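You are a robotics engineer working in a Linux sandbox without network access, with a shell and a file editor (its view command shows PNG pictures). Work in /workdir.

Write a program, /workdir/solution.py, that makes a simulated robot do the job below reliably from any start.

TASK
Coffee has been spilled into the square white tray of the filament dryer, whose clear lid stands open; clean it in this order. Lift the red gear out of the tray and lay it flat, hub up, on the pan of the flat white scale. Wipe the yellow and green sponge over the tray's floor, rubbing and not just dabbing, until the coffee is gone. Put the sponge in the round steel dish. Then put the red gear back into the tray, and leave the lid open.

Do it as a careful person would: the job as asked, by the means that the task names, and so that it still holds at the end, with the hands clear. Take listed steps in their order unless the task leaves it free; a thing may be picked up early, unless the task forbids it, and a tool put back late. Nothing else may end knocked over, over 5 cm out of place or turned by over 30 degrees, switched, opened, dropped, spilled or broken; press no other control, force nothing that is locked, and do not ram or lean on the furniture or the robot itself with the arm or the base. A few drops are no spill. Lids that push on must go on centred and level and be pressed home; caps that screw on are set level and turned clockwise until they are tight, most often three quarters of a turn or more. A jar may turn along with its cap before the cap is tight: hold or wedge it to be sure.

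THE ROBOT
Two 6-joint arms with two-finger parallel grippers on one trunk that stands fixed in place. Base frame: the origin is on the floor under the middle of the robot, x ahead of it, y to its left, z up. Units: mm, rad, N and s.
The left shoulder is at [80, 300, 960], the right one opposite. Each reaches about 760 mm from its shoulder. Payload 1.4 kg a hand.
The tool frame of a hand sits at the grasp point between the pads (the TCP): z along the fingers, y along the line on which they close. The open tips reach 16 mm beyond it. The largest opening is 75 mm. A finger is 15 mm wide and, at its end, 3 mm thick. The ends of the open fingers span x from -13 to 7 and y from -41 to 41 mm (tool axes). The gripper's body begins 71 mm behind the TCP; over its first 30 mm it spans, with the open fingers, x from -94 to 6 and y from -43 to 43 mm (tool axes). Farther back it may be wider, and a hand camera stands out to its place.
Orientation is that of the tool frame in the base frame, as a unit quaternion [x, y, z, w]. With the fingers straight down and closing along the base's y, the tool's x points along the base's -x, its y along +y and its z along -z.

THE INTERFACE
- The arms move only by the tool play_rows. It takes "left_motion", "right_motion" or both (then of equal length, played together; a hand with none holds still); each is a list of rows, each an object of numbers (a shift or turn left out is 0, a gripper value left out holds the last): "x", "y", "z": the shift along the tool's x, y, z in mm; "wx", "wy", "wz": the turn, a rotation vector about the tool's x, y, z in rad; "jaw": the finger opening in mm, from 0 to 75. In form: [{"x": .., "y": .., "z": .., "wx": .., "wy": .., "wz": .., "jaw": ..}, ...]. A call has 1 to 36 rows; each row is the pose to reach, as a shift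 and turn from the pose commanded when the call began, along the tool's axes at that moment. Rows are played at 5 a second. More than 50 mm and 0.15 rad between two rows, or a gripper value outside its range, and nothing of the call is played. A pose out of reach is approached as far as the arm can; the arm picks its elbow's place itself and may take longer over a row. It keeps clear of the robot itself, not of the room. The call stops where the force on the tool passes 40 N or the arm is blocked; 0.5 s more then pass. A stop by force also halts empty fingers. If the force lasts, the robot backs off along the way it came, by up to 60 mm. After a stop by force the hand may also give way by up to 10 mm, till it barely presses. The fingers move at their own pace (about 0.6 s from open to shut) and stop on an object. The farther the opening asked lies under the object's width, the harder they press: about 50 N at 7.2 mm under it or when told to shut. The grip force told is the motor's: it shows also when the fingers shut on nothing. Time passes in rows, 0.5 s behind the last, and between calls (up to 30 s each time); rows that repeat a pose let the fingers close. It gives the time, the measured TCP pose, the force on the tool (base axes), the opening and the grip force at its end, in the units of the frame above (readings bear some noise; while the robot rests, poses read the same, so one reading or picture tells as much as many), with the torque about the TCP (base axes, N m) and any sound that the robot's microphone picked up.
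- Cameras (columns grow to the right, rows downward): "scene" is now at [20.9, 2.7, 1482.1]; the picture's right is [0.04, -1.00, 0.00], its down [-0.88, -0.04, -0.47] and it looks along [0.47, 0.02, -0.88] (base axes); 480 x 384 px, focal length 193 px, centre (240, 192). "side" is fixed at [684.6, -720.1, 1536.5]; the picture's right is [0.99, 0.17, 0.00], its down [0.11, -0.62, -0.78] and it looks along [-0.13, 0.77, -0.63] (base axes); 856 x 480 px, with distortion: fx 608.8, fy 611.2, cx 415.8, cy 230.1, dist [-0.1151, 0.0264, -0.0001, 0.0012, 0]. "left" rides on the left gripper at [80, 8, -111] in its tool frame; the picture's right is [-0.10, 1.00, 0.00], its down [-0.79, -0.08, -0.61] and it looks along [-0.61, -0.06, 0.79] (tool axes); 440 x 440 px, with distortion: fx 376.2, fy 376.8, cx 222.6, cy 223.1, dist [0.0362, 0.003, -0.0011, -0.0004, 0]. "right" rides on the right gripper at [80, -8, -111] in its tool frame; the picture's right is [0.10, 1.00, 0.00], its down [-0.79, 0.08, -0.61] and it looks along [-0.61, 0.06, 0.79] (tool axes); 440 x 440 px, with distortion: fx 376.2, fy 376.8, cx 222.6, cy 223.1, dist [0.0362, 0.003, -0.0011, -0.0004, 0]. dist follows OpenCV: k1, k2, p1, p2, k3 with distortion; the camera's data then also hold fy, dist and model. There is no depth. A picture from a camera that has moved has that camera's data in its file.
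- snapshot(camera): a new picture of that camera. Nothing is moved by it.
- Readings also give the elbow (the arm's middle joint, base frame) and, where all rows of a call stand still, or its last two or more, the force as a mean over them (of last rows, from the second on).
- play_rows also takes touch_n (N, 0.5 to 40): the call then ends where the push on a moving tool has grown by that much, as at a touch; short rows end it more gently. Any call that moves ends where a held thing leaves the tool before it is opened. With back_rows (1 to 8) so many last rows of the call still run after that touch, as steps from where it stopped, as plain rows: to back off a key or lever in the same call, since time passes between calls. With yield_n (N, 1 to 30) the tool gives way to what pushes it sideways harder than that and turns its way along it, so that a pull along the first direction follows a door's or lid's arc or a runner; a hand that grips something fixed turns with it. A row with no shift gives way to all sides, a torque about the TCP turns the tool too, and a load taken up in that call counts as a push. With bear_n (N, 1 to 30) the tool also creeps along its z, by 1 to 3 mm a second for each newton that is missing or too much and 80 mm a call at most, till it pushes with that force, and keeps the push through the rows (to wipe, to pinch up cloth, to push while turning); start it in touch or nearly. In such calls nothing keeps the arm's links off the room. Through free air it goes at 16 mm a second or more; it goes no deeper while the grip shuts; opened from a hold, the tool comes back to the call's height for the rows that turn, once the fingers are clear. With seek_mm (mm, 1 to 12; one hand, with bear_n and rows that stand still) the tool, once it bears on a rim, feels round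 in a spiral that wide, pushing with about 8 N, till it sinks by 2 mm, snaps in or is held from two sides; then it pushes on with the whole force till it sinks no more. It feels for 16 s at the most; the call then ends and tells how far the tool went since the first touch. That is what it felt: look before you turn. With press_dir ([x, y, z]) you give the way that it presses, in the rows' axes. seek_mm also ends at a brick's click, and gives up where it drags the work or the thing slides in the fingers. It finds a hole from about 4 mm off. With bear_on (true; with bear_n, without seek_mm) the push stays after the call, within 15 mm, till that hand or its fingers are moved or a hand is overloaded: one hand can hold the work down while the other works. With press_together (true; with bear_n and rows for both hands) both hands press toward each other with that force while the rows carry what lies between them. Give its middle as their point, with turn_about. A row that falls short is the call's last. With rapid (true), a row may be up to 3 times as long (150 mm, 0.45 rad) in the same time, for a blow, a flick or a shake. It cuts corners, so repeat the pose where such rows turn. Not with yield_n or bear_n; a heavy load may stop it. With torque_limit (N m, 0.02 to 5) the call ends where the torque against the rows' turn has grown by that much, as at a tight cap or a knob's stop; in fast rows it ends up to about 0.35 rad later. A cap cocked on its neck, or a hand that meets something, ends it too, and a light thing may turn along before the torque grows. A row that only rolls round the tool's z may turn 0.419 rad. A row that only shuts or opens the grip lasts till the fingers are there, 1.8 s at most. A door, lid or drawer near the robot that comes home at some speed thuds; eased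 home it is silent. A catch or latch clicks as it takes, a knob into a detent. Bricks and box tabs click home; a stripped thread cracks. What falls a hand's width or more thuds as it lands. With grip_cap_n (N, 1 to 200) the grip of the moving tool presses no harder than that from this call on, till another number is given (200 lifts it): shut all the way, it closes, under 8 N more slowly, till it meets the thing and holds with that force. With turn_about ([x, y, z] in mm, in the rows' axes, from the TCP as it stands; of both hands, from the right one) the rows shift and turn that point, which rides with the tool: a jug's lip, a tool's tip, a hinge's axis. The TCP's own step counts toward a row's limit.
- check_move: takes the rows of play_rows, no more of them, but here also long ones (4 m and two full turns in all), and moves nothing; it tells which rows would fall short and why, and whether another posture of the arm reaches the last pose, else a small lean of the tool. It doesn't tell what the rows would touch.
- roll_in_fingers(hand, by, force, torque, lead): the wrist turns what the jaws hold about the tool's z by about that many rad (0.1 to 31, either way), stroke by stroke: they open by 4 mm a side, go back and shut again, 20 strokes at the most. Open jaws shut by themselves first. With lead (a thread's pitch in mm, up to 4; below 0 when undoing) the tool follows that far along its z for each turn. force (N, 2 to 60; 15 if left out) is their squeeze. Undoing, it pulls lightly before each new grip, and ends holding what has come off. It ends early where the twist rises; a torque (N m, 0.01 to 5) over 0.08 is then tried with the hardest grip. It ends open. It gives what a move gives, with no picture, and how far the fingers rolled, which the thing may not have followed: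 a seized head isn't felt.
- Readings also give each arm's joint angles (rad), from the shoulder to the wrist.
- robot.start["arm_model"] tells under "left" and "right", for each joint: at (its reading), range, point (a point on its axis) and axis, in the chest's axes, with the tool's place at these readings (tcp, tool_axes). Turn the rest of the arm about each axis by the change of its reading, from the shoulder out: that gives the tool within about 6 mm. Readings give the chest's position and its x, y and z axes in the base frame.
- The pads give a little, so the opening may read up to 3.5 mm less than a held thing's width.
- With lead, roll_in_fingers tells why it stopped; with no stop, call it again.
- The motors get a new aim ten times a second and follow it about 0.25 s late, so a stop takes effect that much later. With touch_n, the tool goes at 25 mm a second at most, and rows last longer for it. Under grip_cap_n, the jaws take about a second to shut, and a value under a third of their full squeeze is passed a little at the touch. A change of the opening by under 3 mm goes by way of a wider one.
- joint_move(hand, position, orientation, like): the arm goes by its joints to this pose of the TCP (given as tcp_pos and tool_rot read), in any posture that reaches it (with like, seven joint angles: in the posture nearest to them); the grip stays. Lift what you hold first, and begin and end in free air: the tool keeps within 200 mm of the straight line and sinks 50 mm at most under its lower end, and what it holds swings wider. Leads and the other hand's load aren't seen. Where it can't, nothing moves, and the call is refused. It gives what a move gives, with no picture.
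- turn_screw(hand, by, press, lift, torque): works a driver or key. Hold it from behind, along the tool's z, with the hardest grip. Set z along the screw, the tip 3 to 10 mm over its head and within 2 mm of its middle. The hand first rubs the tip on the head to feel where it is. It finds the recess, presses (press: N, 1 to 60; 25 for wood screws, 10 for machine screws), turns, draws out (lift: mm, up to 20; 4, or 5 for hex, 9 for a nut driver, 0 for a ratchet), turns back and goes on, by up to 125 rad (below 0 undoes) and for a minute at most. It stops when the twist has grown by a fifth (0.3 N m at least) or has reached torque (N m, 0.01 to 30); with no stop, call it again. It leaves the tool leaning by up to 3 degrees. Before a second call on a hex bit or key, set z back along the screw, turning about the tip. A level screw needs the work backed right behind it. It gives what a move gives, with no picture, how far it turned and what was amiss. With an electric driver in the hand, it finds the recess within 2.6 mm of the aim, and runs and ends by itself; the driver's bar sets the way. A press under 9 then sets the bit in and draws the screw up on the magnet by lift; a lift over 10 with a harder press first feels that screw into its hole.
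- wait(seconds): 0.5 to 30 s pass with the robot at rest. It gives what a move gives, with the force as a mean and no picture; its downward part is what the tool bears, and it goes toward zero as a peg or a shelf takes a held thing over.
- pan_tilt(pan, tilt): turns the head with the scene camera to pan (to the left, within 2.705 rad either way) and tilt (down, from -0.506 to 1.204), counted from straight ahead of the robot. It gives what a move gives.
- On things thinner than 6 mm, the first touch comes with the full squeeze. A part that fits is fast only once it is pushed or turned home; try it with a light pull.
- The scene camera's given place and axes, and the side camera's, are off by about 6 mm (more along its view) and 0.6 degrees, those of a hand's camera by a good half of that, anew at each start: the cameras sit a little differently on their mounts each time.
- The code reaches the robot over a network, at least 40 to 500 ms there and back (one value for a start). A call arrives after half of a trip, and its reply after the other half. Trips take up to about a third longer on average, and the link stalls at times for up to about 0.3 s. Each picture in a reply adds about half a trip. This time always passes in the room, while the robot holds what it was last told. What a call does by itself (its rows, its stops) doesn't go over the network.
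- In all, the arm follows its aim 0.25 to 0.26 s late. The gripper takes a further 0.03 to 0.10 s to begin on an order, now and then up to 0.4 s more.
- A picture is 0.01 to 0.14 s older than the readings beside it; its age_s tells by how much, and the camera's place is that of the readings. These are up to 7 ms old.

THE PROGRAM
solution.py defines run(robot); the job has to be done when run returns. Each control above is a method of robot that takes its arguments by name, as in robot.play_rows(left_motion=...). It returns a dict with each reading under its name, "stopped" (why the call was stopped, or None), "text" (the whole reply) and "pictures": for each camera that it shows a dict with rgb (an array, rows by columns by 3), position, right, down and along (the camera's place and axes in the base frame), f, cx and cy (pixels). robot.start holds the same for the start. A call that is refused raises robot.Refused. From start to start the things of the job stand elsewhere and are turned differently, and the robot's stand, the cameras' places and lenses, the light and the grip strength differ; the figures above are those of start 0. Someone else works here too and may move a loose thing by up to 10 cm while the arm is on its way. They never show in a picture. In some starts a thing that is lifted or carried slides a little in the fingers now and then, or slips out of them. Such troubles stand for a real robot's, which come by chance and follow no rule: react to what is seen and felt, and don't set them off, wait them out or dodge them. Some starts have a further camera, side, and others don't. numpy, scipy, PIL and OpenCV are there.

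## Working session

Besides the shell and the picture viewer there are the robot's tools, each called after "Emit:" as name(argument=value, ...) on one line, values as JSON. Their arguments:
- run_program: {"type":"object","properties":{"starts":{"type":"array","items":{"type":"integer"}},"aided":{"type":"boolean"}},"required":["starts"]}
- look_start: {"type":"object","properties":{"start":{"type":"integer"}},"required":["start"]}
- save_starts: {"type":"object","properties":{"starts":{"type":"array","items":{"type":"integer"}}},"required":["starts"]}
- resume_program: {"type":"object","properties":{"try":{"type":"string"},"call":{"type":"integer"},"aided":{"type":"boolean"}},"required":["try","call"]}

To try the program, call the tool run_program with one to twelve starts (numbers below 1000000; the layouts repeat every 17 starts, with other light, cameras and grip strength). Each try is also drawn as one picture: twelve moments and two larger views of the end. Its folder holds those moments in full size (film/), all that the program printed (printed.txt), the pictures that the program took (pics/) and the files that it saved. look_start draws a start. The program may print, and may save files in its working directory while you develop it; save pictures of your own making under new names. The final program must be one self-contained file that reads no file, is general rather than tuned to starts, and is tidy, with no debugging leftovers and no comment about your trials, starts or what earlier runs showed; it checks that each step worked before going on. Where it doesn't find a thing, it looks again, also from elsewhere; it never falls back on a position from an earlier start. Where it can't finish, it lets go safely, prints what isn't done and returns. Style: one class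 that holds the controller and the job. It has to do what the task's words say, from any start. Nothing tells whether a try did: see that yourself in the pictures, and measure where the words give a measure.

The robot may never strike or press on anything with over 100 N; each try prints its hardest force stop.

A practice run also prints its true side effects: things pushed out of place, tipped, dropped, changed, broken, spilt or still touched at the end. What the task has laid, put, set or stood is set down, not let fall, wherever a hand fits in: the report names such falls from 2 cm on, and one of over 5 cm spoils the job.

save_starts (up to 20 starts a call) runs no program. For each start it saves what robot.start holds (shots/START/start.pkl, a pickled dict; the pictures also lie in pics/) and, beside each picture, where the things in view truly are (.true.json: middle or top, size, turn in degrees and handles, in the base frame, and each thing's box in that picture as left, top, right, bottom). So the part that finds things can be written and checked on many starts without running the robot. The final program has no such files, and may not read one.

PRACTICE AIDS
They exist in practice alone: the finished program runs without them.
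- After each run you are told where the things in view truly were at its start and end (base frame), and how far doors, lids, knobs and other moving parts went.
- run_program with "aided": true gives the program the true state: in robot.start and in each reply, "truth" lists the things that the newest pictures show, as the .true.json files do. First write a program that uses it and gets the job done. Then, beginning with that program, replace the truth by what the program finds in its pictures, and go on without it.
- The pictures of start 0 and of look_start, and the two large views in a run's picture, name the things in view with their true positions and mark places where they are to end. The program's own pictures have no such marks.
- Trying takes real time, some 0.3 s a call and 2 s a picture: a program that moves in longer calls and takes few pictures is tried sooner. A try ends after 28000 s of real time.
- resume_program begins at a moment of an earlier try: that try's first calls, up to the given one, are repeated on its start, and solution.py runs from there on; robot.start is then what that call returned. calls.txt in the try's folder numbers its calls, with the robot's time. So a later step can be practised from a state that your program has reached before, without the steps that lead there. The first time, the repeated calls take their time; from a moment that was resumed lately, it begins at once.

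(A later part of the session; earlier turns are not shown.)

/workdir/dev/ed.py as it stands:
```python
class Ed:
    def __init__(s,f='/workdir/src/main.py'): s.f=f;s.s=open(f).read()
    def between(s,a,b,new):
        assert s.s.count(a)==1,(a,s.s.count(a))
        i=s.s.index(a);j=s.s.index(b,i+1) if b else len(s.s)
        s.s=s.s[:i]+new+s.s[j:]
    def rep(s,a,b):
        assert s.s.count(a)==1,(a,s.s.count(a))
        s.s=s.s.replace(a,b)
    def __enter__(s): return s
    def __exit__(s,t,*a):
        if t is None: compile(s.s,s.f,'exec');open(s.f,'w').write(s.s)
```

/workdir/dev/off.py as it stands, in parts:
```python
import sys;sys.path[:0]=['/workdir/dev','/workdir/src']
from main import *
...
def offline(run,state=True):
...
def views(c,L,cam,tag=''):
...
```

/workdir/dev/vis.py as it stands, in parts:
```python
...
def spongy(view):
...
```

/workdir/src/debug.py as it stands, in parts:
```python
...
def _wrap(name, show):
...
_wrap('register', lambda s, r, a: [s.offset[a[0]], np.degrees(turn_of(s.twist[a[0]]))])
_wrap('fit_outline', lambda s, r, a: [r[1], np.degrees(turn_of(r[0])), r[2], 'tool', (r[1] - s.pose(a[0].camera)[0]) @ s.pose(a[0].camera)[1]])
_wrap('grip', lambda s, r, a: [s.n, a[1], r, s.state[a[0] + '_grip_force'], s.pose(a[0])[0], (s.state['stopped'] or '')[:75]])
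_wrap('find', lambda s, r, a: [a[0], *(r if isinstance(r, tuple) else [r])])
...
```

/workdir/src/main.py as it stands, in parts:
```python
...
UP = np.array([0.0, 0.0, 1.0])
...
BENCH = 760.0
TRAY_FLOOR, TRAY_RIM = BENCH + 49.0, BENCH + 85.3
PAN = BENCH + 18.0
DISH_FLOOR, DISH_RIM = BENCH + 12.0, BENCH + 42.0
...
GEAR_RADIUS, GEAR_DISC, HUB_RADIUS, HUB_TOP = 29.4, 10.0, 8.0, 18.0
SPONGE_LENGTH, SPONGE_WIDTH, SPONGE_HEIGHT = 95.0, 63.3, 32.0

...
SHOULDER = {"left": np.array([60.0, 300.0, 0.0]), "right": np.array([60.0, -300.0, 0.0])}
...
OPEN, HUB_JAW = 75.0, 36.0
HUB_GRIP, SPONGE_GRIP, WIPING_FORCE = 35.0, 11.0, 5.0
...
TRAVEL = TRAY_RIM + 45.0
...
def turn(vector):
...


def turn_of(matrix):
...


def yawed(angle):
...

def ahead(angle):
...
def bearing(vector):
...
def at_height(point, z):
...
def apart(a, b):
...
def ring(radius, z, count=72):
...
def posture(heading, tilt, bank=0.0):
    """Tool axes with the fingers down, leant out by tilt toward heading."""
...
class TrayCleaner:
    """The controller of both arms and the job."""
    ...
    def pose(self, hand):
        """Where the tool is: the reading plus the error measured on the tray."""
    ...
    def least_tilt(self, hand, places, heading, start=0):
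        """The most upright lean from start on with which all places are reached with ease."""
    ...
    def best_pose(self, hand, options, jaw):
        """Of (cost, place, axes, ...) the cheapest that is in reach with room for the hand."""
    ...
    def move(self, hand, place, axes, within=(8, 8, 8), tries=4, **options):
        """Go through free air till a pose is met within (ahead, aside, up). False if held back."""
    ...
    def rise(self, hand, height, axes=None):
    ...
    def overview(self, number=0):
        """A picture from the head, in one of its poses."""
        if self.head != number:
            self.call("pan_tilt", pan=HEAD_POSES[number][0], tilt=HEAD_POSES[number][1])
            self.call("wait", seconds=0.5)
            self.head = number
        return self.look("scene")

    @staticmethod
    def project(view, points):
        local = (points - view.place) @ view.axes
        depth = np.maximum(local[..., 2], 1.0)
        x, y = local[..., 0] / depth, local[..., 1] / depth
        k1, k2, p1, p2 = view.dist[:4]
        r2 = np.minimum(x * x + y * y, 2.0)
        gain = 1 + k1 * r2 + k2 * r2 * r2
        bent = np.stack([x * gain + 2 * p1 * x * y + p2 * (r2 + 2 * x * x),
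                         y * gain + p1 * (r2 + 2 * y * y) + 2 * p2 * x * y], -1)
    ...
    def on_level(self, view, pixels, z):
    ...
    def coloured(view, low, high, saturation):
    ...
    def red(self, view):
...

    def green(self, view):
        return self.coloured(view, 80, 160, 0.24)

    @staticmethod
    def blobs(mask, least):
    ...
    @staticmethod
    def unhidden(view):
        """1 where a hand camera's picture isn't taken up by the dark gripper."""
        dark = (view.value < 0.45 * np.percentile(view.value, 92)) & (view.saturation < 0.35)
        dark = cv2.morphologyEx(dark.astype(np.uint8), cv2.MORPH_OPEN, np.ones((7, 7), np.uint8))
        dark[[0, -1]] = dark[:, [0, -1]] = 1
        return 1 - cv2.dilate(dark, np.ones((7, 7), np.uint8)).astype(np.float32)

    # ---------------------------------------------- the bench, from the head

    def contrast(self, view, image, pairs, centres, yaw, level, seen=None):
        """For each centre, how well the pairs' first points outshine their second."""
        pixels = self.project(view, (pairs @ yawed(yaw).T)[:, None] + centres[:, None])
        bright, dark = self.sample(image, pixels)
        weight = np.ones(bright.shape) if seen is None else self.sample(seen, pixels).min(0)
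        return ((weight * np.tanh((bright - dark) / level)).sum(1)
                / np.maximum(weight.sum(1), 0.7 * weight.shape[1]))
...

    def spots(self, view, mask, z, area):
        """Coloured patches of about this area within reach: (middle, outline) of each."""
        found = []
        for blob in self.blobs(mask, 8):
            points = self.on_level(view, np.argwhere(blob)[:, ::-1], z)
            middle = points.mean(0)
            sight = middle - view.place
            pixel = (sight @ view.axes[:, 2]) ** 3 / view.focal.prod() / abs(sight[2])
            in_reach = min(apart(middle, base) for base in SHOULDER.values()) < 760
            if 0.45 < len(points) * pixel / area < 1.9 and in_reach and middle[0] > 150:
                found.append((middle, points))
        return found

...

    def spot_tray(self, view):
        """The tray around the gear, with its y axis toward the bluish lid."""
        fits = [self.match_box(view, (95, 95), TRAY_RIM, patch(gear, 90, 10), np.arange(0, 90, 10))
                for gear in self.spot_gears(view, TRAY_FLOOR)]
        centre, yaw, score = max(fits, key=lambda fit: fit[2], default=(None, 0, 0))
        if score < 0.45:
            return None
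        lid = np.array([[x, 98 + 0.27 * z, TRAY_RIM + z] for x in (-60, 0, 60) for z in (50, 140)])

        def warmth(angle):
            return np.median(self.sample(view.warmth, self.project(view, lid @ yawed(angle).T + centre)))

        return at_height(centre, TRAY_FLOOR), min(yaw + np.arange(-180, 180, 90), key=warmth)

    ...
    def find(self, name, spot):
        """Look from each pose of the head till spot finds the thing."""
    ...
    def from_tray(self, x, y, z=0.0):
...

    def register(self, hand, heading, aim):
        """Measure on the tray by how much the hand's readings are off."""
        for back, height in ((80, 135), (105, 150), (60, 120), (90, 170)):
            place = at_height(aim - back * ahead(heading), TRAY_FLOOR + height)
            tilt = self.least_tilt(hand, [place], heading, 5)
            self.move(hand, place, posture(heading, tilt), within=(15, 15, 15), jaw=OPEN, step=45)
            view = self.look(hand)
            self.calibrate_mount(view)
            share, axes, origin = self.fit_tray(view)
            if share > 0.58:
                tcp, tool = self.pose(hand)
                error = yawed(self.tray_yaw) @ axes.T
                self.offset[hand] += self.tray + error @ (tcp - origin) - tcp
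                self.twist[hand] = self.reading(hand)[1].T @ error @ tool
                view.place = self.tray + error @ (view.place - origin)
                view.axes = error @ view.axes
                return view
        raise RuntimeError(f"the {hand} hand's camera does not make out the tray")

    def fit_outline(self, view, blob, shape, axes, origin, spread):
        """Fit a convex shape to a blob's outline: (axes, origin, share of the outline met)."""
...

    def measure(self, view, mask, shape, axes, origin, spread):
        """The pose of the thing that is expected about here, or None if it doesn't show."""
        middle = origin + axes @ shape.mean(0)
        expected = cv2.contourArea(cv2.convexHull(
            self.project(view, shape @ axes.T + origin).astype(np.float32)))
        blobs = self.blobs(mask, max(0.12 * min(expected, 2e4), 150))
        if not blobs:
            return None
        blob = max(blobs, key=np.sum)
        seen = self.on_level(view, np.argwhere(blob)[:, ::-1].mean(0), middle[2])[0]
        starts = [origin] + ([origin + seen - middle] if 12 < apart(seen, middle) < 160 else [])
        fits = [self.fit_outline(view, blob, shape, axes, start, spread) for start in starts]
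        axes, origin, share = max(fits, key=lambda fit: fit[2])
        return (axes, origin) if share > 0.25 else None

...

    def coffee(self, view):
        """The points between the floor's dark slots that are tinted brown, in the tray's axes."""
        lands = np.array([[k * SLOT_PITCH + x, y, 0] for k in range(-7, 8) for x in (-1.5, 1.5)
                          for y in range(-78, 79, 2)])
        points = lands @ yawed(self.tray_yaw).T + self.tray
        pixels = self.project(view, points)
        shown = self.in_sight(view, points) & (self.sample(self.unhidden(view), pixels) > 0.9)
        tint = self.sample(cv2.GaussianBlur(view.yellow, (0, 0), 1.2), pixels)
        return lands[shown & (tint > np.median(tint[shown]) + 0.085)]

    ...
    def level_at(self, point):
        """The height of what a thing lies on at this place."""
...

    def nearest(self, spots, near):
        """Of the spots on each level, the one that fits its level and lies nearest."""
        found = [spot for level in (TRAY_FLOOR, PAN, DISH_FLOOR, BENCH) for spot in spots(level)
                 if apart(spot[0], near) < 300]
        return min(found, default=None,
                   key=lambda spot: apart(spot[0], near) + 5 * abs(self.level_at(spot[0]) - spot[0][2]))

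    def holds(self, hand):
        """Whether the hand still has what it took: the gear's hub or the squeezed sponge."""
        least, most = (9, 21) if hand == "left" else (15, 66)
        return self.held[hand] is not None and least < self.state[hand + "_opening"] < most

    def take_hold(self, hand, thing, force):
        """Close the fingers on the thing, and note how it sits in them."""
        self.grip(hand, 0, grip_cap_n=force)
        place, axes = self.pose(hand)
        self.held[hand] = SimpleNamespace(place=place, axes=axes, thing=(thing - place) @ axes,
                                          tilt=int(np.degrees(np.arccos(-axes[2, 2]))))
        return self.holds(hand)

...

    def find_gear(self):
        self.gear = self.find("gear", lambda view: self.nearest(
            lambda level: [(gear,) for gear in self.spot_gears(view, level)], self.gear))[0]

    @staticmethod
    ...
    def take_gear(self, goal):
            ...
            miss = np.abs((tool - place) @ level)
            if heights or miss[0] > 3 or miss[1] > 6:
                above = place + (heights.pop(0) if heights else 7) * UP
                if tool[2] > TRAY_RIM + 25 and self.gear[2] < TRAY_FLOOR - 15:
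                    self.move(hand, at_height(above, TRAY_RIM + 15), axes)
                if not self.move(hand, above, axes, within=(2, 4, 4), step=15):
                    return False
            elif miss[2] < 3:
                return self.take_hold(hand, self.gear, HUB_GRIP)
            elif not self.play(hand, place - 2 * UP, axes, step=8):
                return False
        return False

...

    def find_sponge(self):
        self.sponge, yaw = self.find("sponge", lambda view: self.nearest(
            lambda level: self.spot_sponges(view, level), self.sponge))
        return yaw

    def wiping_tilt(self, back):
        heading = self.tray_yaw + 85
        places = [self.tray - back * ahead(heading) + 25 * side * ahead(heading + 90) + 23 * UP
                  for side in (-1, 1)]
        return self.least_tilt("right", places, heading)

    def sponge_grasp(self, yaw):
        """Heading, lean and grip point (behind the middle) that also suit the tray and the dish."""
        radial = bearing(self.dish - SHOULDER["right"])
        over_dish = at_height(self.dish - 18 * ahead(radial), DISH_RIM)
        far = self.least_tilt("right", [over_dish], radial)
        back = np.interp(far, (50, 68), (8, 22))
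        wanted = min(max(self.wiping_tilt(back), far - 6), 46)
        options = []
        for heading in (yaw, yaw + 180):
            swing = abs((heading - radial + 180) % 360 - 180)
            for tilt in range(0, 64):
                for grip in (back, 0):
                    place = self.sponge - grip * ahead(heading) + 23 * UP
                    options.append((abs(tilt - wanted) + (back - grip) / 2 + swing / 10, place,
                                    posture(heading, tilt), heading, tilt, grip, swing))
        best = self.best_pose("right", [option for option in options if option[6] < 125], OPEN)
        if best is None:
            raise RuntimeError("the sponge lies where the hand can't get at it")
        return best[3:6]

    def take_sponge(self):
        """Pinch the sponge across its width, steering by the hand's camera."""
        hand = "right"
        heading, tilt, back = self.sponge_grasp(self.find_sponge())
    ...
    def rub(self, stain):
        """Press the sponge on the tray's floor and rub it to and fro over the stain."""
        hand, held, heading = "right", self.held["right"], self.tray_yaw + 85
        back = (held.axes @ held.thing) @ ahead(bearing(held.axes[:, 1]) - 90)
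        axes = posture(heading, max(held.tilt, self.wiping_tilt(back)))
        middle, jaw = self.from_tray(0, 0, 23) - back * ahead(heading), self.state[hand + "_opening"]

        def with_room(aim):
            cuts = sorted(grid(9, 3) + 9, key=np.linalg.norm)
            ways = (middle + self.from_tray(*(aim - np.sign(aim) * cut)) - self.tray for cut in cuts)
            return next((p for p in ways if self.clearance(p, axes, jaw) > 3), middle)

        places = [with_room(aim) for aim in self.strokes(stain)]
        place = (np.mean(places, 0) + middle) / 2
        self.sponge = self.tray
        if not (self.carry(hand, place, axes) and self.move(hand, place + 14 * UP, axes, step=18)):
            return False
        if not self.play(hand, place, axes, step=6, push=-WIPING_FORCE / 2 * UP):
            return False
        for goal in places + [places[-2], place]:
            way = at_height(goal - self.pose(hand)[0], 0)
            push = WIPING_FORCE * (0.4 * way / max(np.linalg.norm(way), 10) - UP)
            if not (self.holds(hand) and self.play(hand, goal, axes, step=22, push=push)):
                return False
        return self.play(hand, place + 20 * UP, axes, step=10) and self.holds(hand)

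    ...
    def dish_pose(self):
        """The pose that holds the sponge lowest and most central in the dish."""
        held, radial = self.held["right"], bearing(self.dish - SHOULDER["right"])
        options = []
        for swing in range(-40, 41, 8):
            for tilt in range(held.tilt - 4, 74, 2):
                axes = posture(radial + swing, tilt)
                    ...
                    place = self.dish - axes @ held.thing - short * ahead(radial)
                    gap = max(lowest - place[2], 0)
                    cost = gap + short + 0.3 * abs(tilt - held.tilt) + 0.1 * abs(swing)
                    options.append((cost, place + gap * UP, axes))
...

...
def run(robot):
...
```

View /workdir/v/a.png

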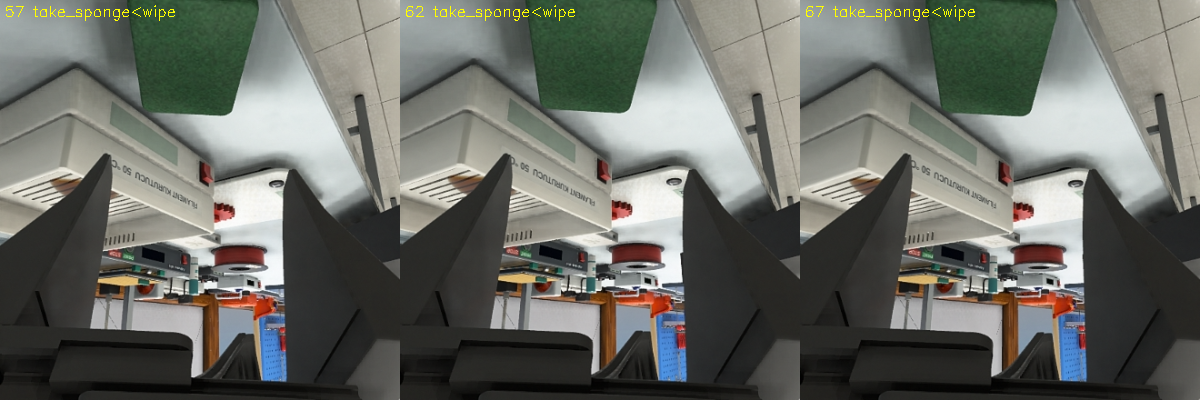

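```bash
cd /workdir; sed -n '/^55 /,/^63 /p' runs/014_start4003/log.txt | cut -c1-150
```

```text
55 snap scene find<find_sponge
    find sponge [451.2,-70.6,760.] 96.53
    best_pose 7.88 [452.1,-78.5,783.] head -263.47 tilt 34.00 gap 31.33 bend 1.30 96.53 34 8.00 78.85
56 73.8s r take_sponge<wipe to [456.,-113.,890.] d 277.00 err [1.2,-1.4,-2.9] 0.50 F [-5.1,-1.3,-1.2] jaw 74.70 0.00 bend 1.11 
57 snap right take_sponge<wipe
    fit_outline [451.2,-70.6,760.] [0.,0.,96.5] 0.00 tool [29.1,0.3,131.8]
    fit_outline [460.7,-87.1,760.] [0.,0.,96.5] 0.00 tool [43.9,-7.3,122.6]
    grip 58 75.00 74.70 0.10 [457.3,-114.6,887.4] 
59 79.2s r park<let_go to [318.,-345.,946.] d 276.00 err [1.2,0.5,1.8] 0.20 F [-1.1,0.2,-2.8] jaw 74.70 0.10 bend 1.58 
60 snap scene find<find_sponge
    find sponge [450.9,-70.7,760.] 96.87
    best_pose 7.92 [451.9,-78.6,783.] head -263.13 tilt 34.00 gap 31.46 bend 1.30 96.87 34 8.00 79.18
61 83.4s r take_sponge<wipe to [456.,-113.,890.] d 275.00 err [0.3,-1.7,-1.1] 0.30 F [-4.3,-1.8,-1.] jaw 74.70 0.10 bend 1.11 
62 snap right take_sponge<wipe
    fit_outline [450.9,-70.7,760.] [0.,0.,96.9] 0.00 tool [30.5,-0.6,133.3]
    fit_outline [460.6,-85.3,760.] [0.,0.,96.9] 0.00 tool [43.7,-8.5,124.9]
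    grip 63 75.00 74.70 0.10 [456.3,-115.,889.2] 
64 88.8s r park<let_go to [318.,-345.,946.] d 275.00 err [-0.1,0.6,1.7] 0.30 F [1.9,0.5,-0.8] jaw 74.70 0.00 bend 1.59 
65 snap scene find<find_sponge
    find sponge [451.1,-70.8,760.] 96.53
    best_pose 7.88 [452.,-78.8,783.] head -263.47 tilt 34.00 gap 31.53 bend 1.30 96.53 34 8.00 78.85
66 93.1s r take_sponge<wipe to [456.,-114.,890.] d 276.00 err [0.4,-2.3,-3.5] 0.30 F [-5.5,-1.7,-1.7] jaw 74.70 0.00 bend 1.12 
67 snap right take_sponge<wipe
    fit_outline [451.1,-70.8,760.] [0.,0.,96.5] 0.00 tool [28.7,-0.4,131.6]
    fit_outline [460.4,-87.5,760.] [0.,0.,96.5] 0.00 tool [43.6,-7.8,122.2]
    grip 68 75.00 74.70 0.00 [456.4,-115.7,886.9] 
69 98.6s r park<let_go to [318.,-345.,946.] d 275.00 err [-0.8,-0.2,3.4] 0.40 F [0.,1.1,-2.1] jaw 74.70 0.00 bend 1.59 
70 snap scene find<find_sponge
    find sponge [451.1,-70.7,760.] 96.53
    best_pose 7.88 [452.,-78.6,783.] head -263.47 tilt 34.00 gap 31.48 bend 1.30 96.53 34 8.00 78.85
71 102.9s r take_sponge<wipe to [456.,-113.,890.] d 277.00 err [0.4,0.5,-3.] 0.50 F [-5.6,-1.8,-0.5] jaw 74.70 0.00 bend 1.11 
72 snap right take_sponge<wipe
    fit_outline [451.1,-70.7,760.] [0.,0.,96.5] 0.00 tool [31.1,-0.2,130.6]
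    fit_outline [460.3,-85.2,760.] [0.,0.,96.5] 0.00 tool [44.1,-7.8,122.4]
    grip 73 75.00 74.70 0.20 [456.4,-112.8,887.4] 
74 108.3s r park<let_go to [318.,-345.,946.] d 277.00 err [1.2,0.3,2.9] 0.60 F [1.1,-0.5,-0.1] jaw 74.70 0.10 bend 1.58 
75 snap scene find<find_sponge
    find sponge [451.1,-70.6,760.] 96.87
    best_pose 7.92 [452.1,-78.5,783.] head -263.13 tilt 34.00 gap 31.26 bend 1.30 96.87 34 8.00 79.18
76 112.5s r take_sponge<wipe to [456.,-113.,890.] d 276.00 err [0.2,-0.8,-3.1] 0.20 F [-4.8,-1.2,0.4] jaw 74.70 0.00 bend 1.12 
77 snap right take_sponge<wipe
    fit_outline [451.1,-70.6,760.] [0.,0.,96.9] 0.00 tool [30.,-0.,131.1]
    fit_outline [460.4,-86.1,760.] [0.,0.,96.9] 0.00 tool [43.9,-7.5,122.4]
    grip 78 75.00 74.70 0.10 [456.4,-113.9,887.2] 
79 118.0s r park<let_go to [318.,-345.,946.] d 276.00 err [-0.8,1.4,3.8] 0.40 F [0.9,-0.3,-1.9] jaw 74.70 0.10 bend 1.59 
80 snap scene find<find_sponge
    find sponge [451.,-70.8,760.] 96.87
    best_pose 7.92 [452.,-78.7,783.] head -263.13 tilt 34.00 gap 31.42 bend 1.30 96.87 34 8.00 79.18
81 122.3s r take_sponge<wipe to [456.,-113.,890.] d 276.00 err [-2.1,-0.3,-4.5] 0.40 F [-5.1,-2.4,0.1] jaw 74.70 0.00 bend 1.13 
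82 snap right take_sponge<wipe
    fit_outline [451.,-70.8,760.] [0.,0.,96.9] 0.00 tool [29.5,-2.6,129.6]
    fit_outline [460.2,-86.5,760.] [0.,0.,96.9] 0.00 tool [43.7,-9.8,120.8]
    grip 83 75.00 74.70 0.10 [454.1,-113.7,885.8] 
84 127.7s r park<let_go to [318.,-345.,946.] d 276.00 err [2.6,0.2,4.1] 0.50 F [2.5,1.,-0.1] jaw 74.70 0.00 bend 1.57 
85 snap scene find<find_sponge
    find sponge [451.2,-70.8,760.] 96.53
    best_pose 7.88 [452.1,-78.7,783.] head -263.47 tilt 34.00 gap 31.47 bend 1.30 96.53 34 8.00 78.85
86 132.0s r take_sponge<wipe to [456.,-113.,890.] d 275.00 err [0.9,0.4,-2.1] 0.30 F [-5.1,-1.4,-0.6] jaw 74.70 0.10 bend 1.11 
87 snap right take_sponge<wipe
    fit_outline [451.2,-70.8,760.] [0.,0.,96.5] 0.00 tool [31.8,0.2,131.3]
    fit_outline [460.1,-84.3,760.] [0.,0.,96.5] 0.00 tool [44.1,-7.,123.6]
    grip 88 75.00 74.70 0.10 [457.1,-113.1,888.2] 
89 137.4s r park<let_go to [318.,-345.,946.] d 277.00 err [0.,1.,2.9] 0.40 F [0.1,1.9,-1.8] jaw 74.70 0.00 bend 1.59 
    grip 90 36.00 35.80 0.10 [287.5,316.8,963.4] 
    grip 91 75.00 74.70 0.00 [317.4,-344.7,948.8] 
```

```bash
cd /workdir; cat > /tmp/a.py <<'EOF'
import sys,glob;sys.path[:0]=['/workdir/dev']
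from off import *
from multiprocessing import Pool
def q(a): return np.percentile(a,[3,50,97]) if len(a) else np.zeros(3)
def f(run):
    c,L=offline(run);o=run[9:].ljust(11)
    V=list(views(c,L,'right','take_sponge'))
    v=V[0][1];g=max(c.blobs(c.green(v),50),key=np.sum)
    o+=' green h%s s%s hid%.2f'%(q(v.hue[g]).round(),(q(v.saturation[g])*100).round(),1-c.unhidden(v)[g].mean())
    t,v=next(views(c,L,'right','register'));m=cv2.erode(c.coloured(v,15,65,.3).astype(np.uint8),np.ones((3,3)))>0
    b=c.blobs(m,100);px=c.project(v,c.tray);b=min(b,key=lambda b:np.linalg.norm(np.argwhere(b).mean(0)[::-1]-px))
    o+=' coffee h%s'%q(v.hue[b]).round()
    for t,v in views(c,L,'left','inspect'):
        m=cv2.erode(c.coloured(v,30,75,.4).astype(np.uint8),np.ones((3,3)))>0
        g=c.blobs(c.green(v),40)
        if g:
            m&=cv2.dilate(max(g,key=np.sum).astype(np.uint8),np.ones((31,31)))>0
            o+=' yellow h%s s%s v%s'%(q(v.hue[m]).round(),(q(v.saturation[m])*100).round(),(q(v.value[m])*100).round())
        break
    return o.replace('. ',' ').replace('.]',']')
with Pool(4) as p: print('\n'.join(p.map(f,sorted(glob.glob('runs/01[24]_*')))))
EOF
python3 /tmp/a.py
```

```text
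start309    green h[143 146 149] s[37 42 48] hid0.04 coffee h[21 28 34] yellow h[48 49 51] s[48 54 55] v[28 48 56]
start401    green h[133 136 139] s[34 40 45] hid0.02 coffee h[20 24 30] yellow h[52 53 55] s[50 53 57] v[20 39 48]
start402    green h[128 132 136] s[33 39 44] hid0.04 coffee h[21 27 34] yellow h[47 49 53] s[48 56 57] v[42 54 57]
start403    green h[131 135 138] s[35 41 46] hid0.00 coffee h[18 24 29] yellow h[50 51 53] s[50 54 58] v[27 40 45]
start404    green h[130 135 139] s[34 41 48] hid0.03 coffee h[19 25 29] yellow h[47 49 51] s[48 55 59] v[27 52 60]
start405    green h[126 131 134] s[35 41 48] hid0.00 coffee h[23 30 38] yellow h[49 50 52] s[50 56 59] v[21 43 49]
start406    green h[110 116 121] s[31 35 38] hid0.01 coffee h[21 26 31] yellow h[47 49 51] s[48 55 58] v[37 58 62]
start407    green h[125 129 132] s[32 38 42] hid0.01 coffee h[20 28 34] yellow h[48 50 53] s[49 55 59] v[37 57 62]
start408    green h[130 133 136] s[33 40 46] hid0.00 coffee h[20 28 35] yellow h[48 49 51] s[52 56 59] v[25 46 52]
start409    green h[135 138 142] s[34 40 44] hid0.04 coffee h[22 29 34] yellow h[46 47 51] s[48 56 57] v[38 51 59]
start1000   green h[134 139 143] s[34 40 45] hid0.00 coffee h[23 29 33] yellow h[52 53 55] s[46 51 53] v[27 51 60]
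start10009  green h[131 137 141] s[34 41 47] hid0.02 coffee h[23 29 34] yellow h[50 51 53] s[49 55 57] v[40 56 60]
start2001   green h[131 134 138] s[33 38 43] hid0.00 coffee h[20 28 31] yellow h[46 47 50] s[52 58 60] v[39 50 58]
start3002   green h[139 143 146] s[37 43 48] hid0.02 coffee h[19 25 30] yellow h[57 58 60] s[44 47 50] v[20 38 46]
start4003   green h[123 128 131] s[32 38 43] hid0.19 coffee h[20 27 34]
start5004   green h[132 135 139] s[32 38 43] hid0.00 coffee h[20 26 34] yellow h[45 47 49] s[48 55 60] v[38 58 61]
start6005   green h[117 122 127] s[30 35 40] hid0.35 coffee h[19 26 33] yellow h[48 49 52] s[55 60 63] v[22 47 57]
start7006   green h[133 138 142] s[34 40 45] hid0.02 coffee h[23 30 36]
start8007   green h[121 126 130] s[31 37 45] hid0.04 coffee h[20 26 33] yellow h[47 49 51] s[54 58 60] v[21 42 48]
start9008   green h[138 141 145] s[35 41 45] hid0.00 coffee h[21 28 33] yellow h[52 54 57] s[43 47 50] v[45 71 75]
```

```bash
cd /workdir; cp src/main.py src/main_v2.py; cat > /tmp/e.py <<'EOF'
import sys; sys.path.insert(0,'/workdir/dev')
from ed import Ed
with Ed() as e:
    e.rep('SPONGE_LENGTH, SPONGE_WIDTH, SPONGE_HEIGHT = 95.0, 63.3, 32.0','SPONGE = np.array([95.0, 63.3, 32.0])')
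    e.rep('''    def green(self, view):
        return self.coloured(view, 80, 160, 0.24)
''','''    def spongy(self, view):
        return self.coloured(view, 41, 81, 0.36) | self.coloured(view, 80, 168, 0.24)
''')
    e.between('''    @staticmethod
    def unhidden(view):''','    # ---------------------------------------------- the bench','''    def unhidden(self, view):
        """1 where a hand camera's picture isn't taken up by the dark gripper."""
        dark = (view.value < 0.45 * np.percentile(view.value, 92)) & (view.saturation < 0.35)
        dark = (dark & ~self.spongy(view)).astype(np.uint8)
        dark = cv2.morphologyEx(dark, cv2.MORPH_OPEN, np.ones((7, 7), np.uint8))
        dark[[0, -1]] = dark[:, [0, -1]] = 1
        return 1 - cv2.dilate(dark, np.ones((7, 7), np.uint8)).astype(np.float32)

''')
    e.between('    def spots(self, view, mask','    def spot_tray(self','''    def spots(self, view, mask, level, height, area, radius):
        """Where things of this colour, middle height and size in the picture lie on a level within reach."""
        found = []
        for blob in self.blobs(mask, 8):
            points = self.on_level(view, np.argwhere(blob)[:, ::-1], level + height)
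            middle = points.mean(0)
            sight = middle - view.place
            pixel = (sight @ view.axes[:, 2]) ** 3 / view.focal.prod() / abs(sight[2])
            in_reach = min(apart(middle, base) for base in SHOULDER.values()) < 790 and middle[0] > 150
            if 0.45 < len(points) * pixel / area < 1.9 and apart(points, middle).max() < radius and in_reach:
                found.append(at_height(middle, level))
        return found

    def spot_gears(self, view, level):
        return self.spots(view, self.red(view), level, 7, np.pi * GEAR_RADIUS ** 2, 1.7 * GEAR_RADIUS)

    def spot_sponges(self, view, level):
        return self.spots(view, self.spongy(view), level, SPONGE[2] / 2, 1.1 * SPONGE[0] * SPONGE[1], SPONGE[0])

''')
    e.between('    def measure(self, view, mask','    def coffee(self','''    def measure(self, view, mask, shape, guesses, spread):
        """Of the guessed (axes, origin), refined, the best: (axes, origin, share met), or None if none shows."""
        fits = []
        for axes, origin in guesses:
            middle = origin + axes @ shape.mean(0)
            outline = cv2.convexHull(self.project(view, shape @ axes.T + origin).astype(np.float32))
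            for blob in self.blobs(mask, np.clip(0.12 * cv2.contourArea(outline), 150, 2400)):
                shift = self.on_level(view, np.argwhere(blob)[:, ::-1].mean(0), middle[2])[0] - middle
                if np.linalg.norm(shift) < 160:
                    starts = [origin, origin + shift] if np.linalg.norm(shift) > 12 else [origin]
                    fits += [self.fit_outline(view, blob, shape, axes, start, spread) for start in starts]
        return max((fit for fit in fits if fit[2] > 0.25), key=lambda fit: fit[2], default=None)

    def measure_gear(self, view, origin, lean=0.01, height=4.0):
        shape = np.vstack([ring(GEAR_RADIUS, 0), ring(GEAR_RADIUS, GEAR_DISC), ring(HUB_RADIUS, HUB_TOP, 24)])
        return self.measure(view, self.red(view), shape, [(np.eye(3), origin)], [lean, lean, 0.01, 30, 30, height])

    def measure_sponge(self, view, guesses, lean=0.012, height=3.0):
        shape = np.vstack([ring(8, 0, 24) + (SPONGE / 2 - [8, 8, 0]) * [i, j, k]
                           for i in (-1, 1) for j in (-1, 1) for k in (-1, 1)])
        return self.measure(view, self.spongy(view), shape, guesses, [lean, lean, 0.4, 30, 30, height])

''')
    e.between('    def nearest(self, spots, near):','    def holds(self','''    def nearest(self, name, spots, near):
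        """Find a thing from the head: of its spots on each level, the one that fits the level and lies nearest."""
        def best(view):
            found = [spot for level in (TRAY_FLOOR, PAN, DISH_FLOOR, BENCH) for spot in spots(view, level)
                     if apart(spot, near) < 300]
            return min(found, default=None, key=lambda spot: apart(spot, near) + 5 * abs(self.level_at(spot) - spot[2]))

        return self.find(name, best)

''')
    e.between('    def find_gear(self):','    @staticmethod\n    def over_hub','''    def find_gear(self):
        self.gear = self.nearest("gear", self.spot_gears, self.gear)

''')
    e.rep('''    def take_hold(self, hand, thing, force):
        """Close the fingers on the thing, and note how it sits in them."""''','''    def take_hold(self, hand, foot, upright, force):
        """Close the fingers on a thing, and note how its foot and its upright axis sit in them."""''')
    e.rep('''thing=(thing - place) @ axes,
                                          tilt=int(np.degrees(np.arccos(-axes[2, 2]))))''','''foot=(foot - place) @ axes,
                                          tilt=int(np.degrees(np.arccos(-axes[:, 2] @ upright))))''')
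    e.s=e.s.replace('.thing','.foot')
    e.rep('self.take_hold(hand, self.gear, HUB_GRIP)','self.take_hold(hand, self.gear, UP, HUB_GRIP)')
    e.between('    def find_sponge(self):','    def wiping_tilt','''    def find_sponge(self):
        self.sponge = self.nearest("sponge", self.spot_sponges, self.sponge)

    def size_up_sponge(self):
        """Look at the whole sponge from above: its axes and middle, flat, on its side or leaning."""
        hand, radial = "right", bearing(self.sponge - SHOULDER["right"])
        guesses = [(yawed(yaw) @ turn([roll, 0, 0]), self.sponge + size / 2 * UP)
                   for roll, size in ((0, SPONGE[2]), (np.pi / 2, SPONGE[1])) for yaw in range(0, 180, 45)]
        for heading in (radial, radial + 35, radial - 35):
            axes = posture(heading, self.least_tilt(hand, [at_height(self.sponge - 90 * ahead(heading), TRAVEL)],
                                                    heading, 10))
            place = guesses[0][1] - axes @ [-32, 0, 157]
            if not self.move(hand, at_height(place, max(place[2], TRAVEL)), axes, within=(15, 15, 15), jaw=OPEN):
                return None
            view = self.look(hand)
            for lean, height, least in ((0.012, 3, 0.7), (0.4, 15, 0.6)):
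                seen = self.measure_sponge(view, guesses, lean, height)
                if seen is not None and seen[2] > least:
                    return seen[:2]
        return None

    @staticmethod
    def upright(axes, end):
        """The sponge's axes with x toward one end and z up, and its height along that z."""
        k = 1 + np.abs(axes[2, 1:]).argmax()
        x, z = end * axes[:, 0], np.sign(axes[2, k]) * axes[:, k]
        return np.c_[x, np.cross(z, x), z], SPONGE[k]

    def on_sponge(self, axes, middle, end, tilt, back):
        """The tool's pose with the fingers astride the sponge, so far behind its middle."""
        frame, height = self.upright(axes, end)
        return middle + frame @ [-back, 0, height / 2 - 9], frame @ posture(0, tilt)

''')
    e.between('    def sponge_grasp(self','    @staticmethod\n    def strokes','''    def sponge_grasp(self, axes, middle):
        """The end to point at, the tilt and the grip point that also suit the tray and the dish."""
        radial = bearing(self.dish - SHOULDER["right"])
        far = self.least_tilt("right", [at_height(self.dish - 18 * ahead(radial), DISH_RIM)], radial)
        back = np.interp(far, (50, 68), (8, 22))
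        wanted = min(max(self.wiping_tilt(back), far - 6), 46)
        options = []
        for end in (1, -1):
            swing = abs((bearing(end * axes[:, 0]) - radial + 180) % 360 - 180)
            options += [(abs(tilt - wanted) + abs(back - grip) / 2 + swing / 10,
                         *self.on_sponge(axes, middle, end, tilt, grip), (end, tilt, grip))
                        for tilt in range(0, 64) for grip in (back, 0, -20, 30) if swing < 125]
        best = self.best_pose("right", options, OPEN)
        if best is None:
            raise RuntimeError("the sponge lies where the hand can't get at it")
        return best[3]

    def take_sponge(self):
        """Pinch the sponge between its long sides, steering by the hand's camera."""
        hand = "right"
        self.find_sponge()
        planned = seen = self.rise(hand, TRAVEL) and self.size_up_sponge()
        if not planned:
            return False
        grasp = self.sponge_grasp(*planned)
        place, axes = self.on_sponge(*planned, *grasp)
        if not self.move(hand, at_height(place - 20 * axes[:, 2], TRAVEL + 15), axes, within=(15, 15, 15)):
            return False
        for look, height in enumerate((50, 28, 28, 28, 28)):
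            if not self.move(hand, place + height * UP, axes, within=(6, 1.5, 4), step=18):
                return False
            seen = self.measure_sponge(self.look(hand), [seen[:2]])
            if seen is None or apart(seen[1], planned[1]) > 25 or seen[0][:, 0] @ planned[0][:, 0] < 0.94:
                return False
            place, axes = self.on_sponge(*seen[:2], *grasp)
            if look and abs((self.pose(hand)[0] - place - height * UP) @ axes[:, 1]) < 2:
                break
        for height, within in ((12, (6, 2, 5)), (0, (6, 3, 2.5))):
            if not self.move(hand, place + height * UP, axes, within=within, tries=3, step=12):
                return False
        frame, height = self.upright(seen[0], 1)
        return self.take_hold(hand, seen[1] - height / 2 * frame[:, 2], frame[:, 2], SPONGE_GRIP)

''')
    e.rep('''        back = (held.axes @ held.foot) @ ahead(bearing(held.axes[:, 1]) - 90)
''','''        back, _, down = posture(0, held.tilt) @ held.foot
''')
    e.rep('self.from_tray(0, 0, 23) - back * ahead(heading), self.state','self.from_tray(0, 0, -down) - back * ahead(heading), self.state')
    e.rep('''                    gap = max(lowest - place[2], 0)
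''','''                    gap = max(lowest - place[2], SPONGE[0] / 2 * np.sin(np.radians(tilt - held.tilt)) - 6, 0)
''')
with Ed('/workdir/src/debug.py') as e:
    e.between("_wrap('fit_outline'","_wrap('grip'","""_wrap('measure', lambda s, r, a: [None] if r is None else [r[1], np.degrees(turn_of(r[0])), r[2], 'tool', (r[1] - s.pose(a[0].camera)[0]) @ s.pose(a[0].camera)[1]])\n""")
EOF
python3 /tmp/e.py; cat > /tmp/a.py <<'EOF'
import sys,glob,importlib;sys.path[:0]=['/workdir/dev']
from off import *
import main_v2
from multiprocessing import Pool
def f(run):
    c,L=offline(run);o=run[9:].ljust(11)
    old=main_v2.TrayCleaner(SimpleNamespace(start=L[0][1]));old.__dict__.update({k:v for k,v in c.__dict__.items()})
    c.sponge=(c.tray+c.dish)/2
    t,v=next(views(c,L,'scene','find_sponge'));s=min(c.spot_sponges(v,BENCH),key=lambda s:apart(s,c.sponge));s0,yaw=min(old.spot_sponges(v,BENCH),key=lambda s:apart(s[0],c.sponge))
    o+=' head%s'%(s-s0)[:2].round()
    V=list(views(c,L,'scene','find_sponge<lay'))
    if V: o+=' dish%s'%[(s-c.dish)[:2].round() for s in c.spot_sponges(V[-1][1],DISH_FLOOR) if apart(s,c.dish)<200]
    for k,(t,v) in enumerate(views(c,L,'right','take_sponge')):
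        if k>2: break
        old.state=c.state
        a=old.measure_sponge(v,s0,yaw);b=c.measure_sponge(v,[(yawed(yaw),s0+16*UP)])
        if a is not None: s0,yaw=a[1],bearing(a[0][:,0])
        o+=' | '+('None' if b is None else '%s %.0f° %.2f'%((b[1]-s0-16*UP),bearing((yawed(-yaw)@b[0])[:,0]),b[2]))
    return o.replace('array','')
with Pool(4) as p: print('\n'.join(p.map(f,sorted(glob.glob('runs/01[24]_*')))))
EOF
python3 /tmp/a.py
```

```text
start309    head[ 7. -2.] | [-1.4 -0.9  1.4] -0° 0.51 | [-0.5  0.2  0.9] -0° 0.42 | [2.2 2.4 1.5] -0° 0.64
start401    head[ 6. -3.] | [ 0.  -0.1 -0.2] -0° 0.32 | [ 0.3 -0.2  0.4] -0° 0.44 | [2.2 0.2 1.7] 0° 0.85
start402    head[ 9. -2.] | [ 0.3  0.9 -0. ] -0° 0.42 | [0.2 1.2 0.2] -0° 0.44 | [0.8 2.3 1.6] -0° 0.72
start403    head[ 3. -1.] | [-0.5 -0.4  0.1] 0° 0.54 | [ 0.8 -0.6  0.6] 0° 0.54 | [ 3.1 -1.6  1.6] -0° 0.76
start404    head[ 1. -3.] | [-0.4  1.2 -0.5] -0° 0.49 | [ 0.1 -2.5  1.9] 0° 0.35 | [-1.   4.9 -0.8] -1° 0.62
start405    head[ 1. -3.] | [ 0.6  0.1 -0.3] 0° 0.56 | [ 0.2 -0.1  0.3] 0° 0.53 | [1.9 0.4 1.5] 0° 0.92
start406    head[ 5. -1.] | [-0.9  0.1 -0.5] 0° 0.51 | [ 2.3 -1.4  0.8] -0° 0.62 | [ 2.6 -0.6  1.5] 1° 0.89
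start407    head[ 4. -2.] | [ 0.3  0.1 -0.1] -0° 0.53 | [ 0.3 -0.3  1.1] -1° 0.42 | [2.1 0.  1.9] -0° 0.64
start408    head[ 4. -1.] | [ 1.1  3.3 -0.5] -0° 0.69 | [0.4 0.4 0.8] 0° 0.53 | [1.1 3.2 1.5] -0° 0.68
start409    head[ 5. -3.] | [ 0.6  0.2 -0.1] -0° 0.53 | [0.6 0.3 0.4] -0° 0.54 | [ 1.9 -0.3  1.8] -0° 0.90
start1000   head[ 8. -5.] | [ 0.7  0.1 -0.3] -0° 0.54 | [ 0.  -0.1  0.3] 0° 0.56 | [2.3 0.6 1. ] -0° 0.86
start10009  head[ 2. -3.] | [-0.4  1.1 -0.4] -0° 0.50 | [-0.5  0.4  0.3] -0° 0.50 | [-0.3  2.4  0.9] -0° 0.72
start2001   head[ 3. -1.] | [-0.6 -0.5  0.2] 0° 0.54 | [ 0.3 -0.6  0.6] 0° 0.53 | [ 3.1 -2.   1.4] -0° 0.75
start3002   head[ 7. -3.] | [-0.7 -0.3  0.8] 0° 0.33 | [-0.1 -0.1  0.8] 0° 0.44 | [2.5 0.1 1.7] -0° 0.89
start4003   head[ 2. -2.] | [ 9.2 -7.4 -0.6] -0° 0.40 | [ 9.  -5.2 -1.2] -0° 0.49 | [ 8.8 -6.8 -0.7] -0° 0.39
start5004   head[ 5. -1.] | [ 3.6 -1.5 -1. ] -0° 0.69 | [ 2.7 -1.5  1.4] 0° 0.71 | [ 3.  -1.7  1.7] 0° 0.89
start6005   head[ 3. -2.] | [-1.   2.4 -1.7] 0° 0.49 | [0.3 0.7 0.9] -1° 0.49 | [0.1 2.6 1.9] -1° 0.62
start7006   head[-1. -1.] | [0.2 0.  0. ] 0° 0.54 | [ 0.7  0.5 -0.1] -0° 0.51 | [1.9 1.1 1.2] 0° 0.88
start8007   head[ 3. -1.] | [ 1.   5.  -2.2] -1° 0.57 | [0.3 0.7 0.6] 0° 0.53 | [1.  2.8 1.5] -0° 0.67
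start9008   head[ 6. -1.] | [-1.9  0.3  0.3] -0° 0.51 | [ 3.2 -1.5  0.9] -0° 0.71 | [ 3.3 -1.3  1.5] 0° 0.93
```

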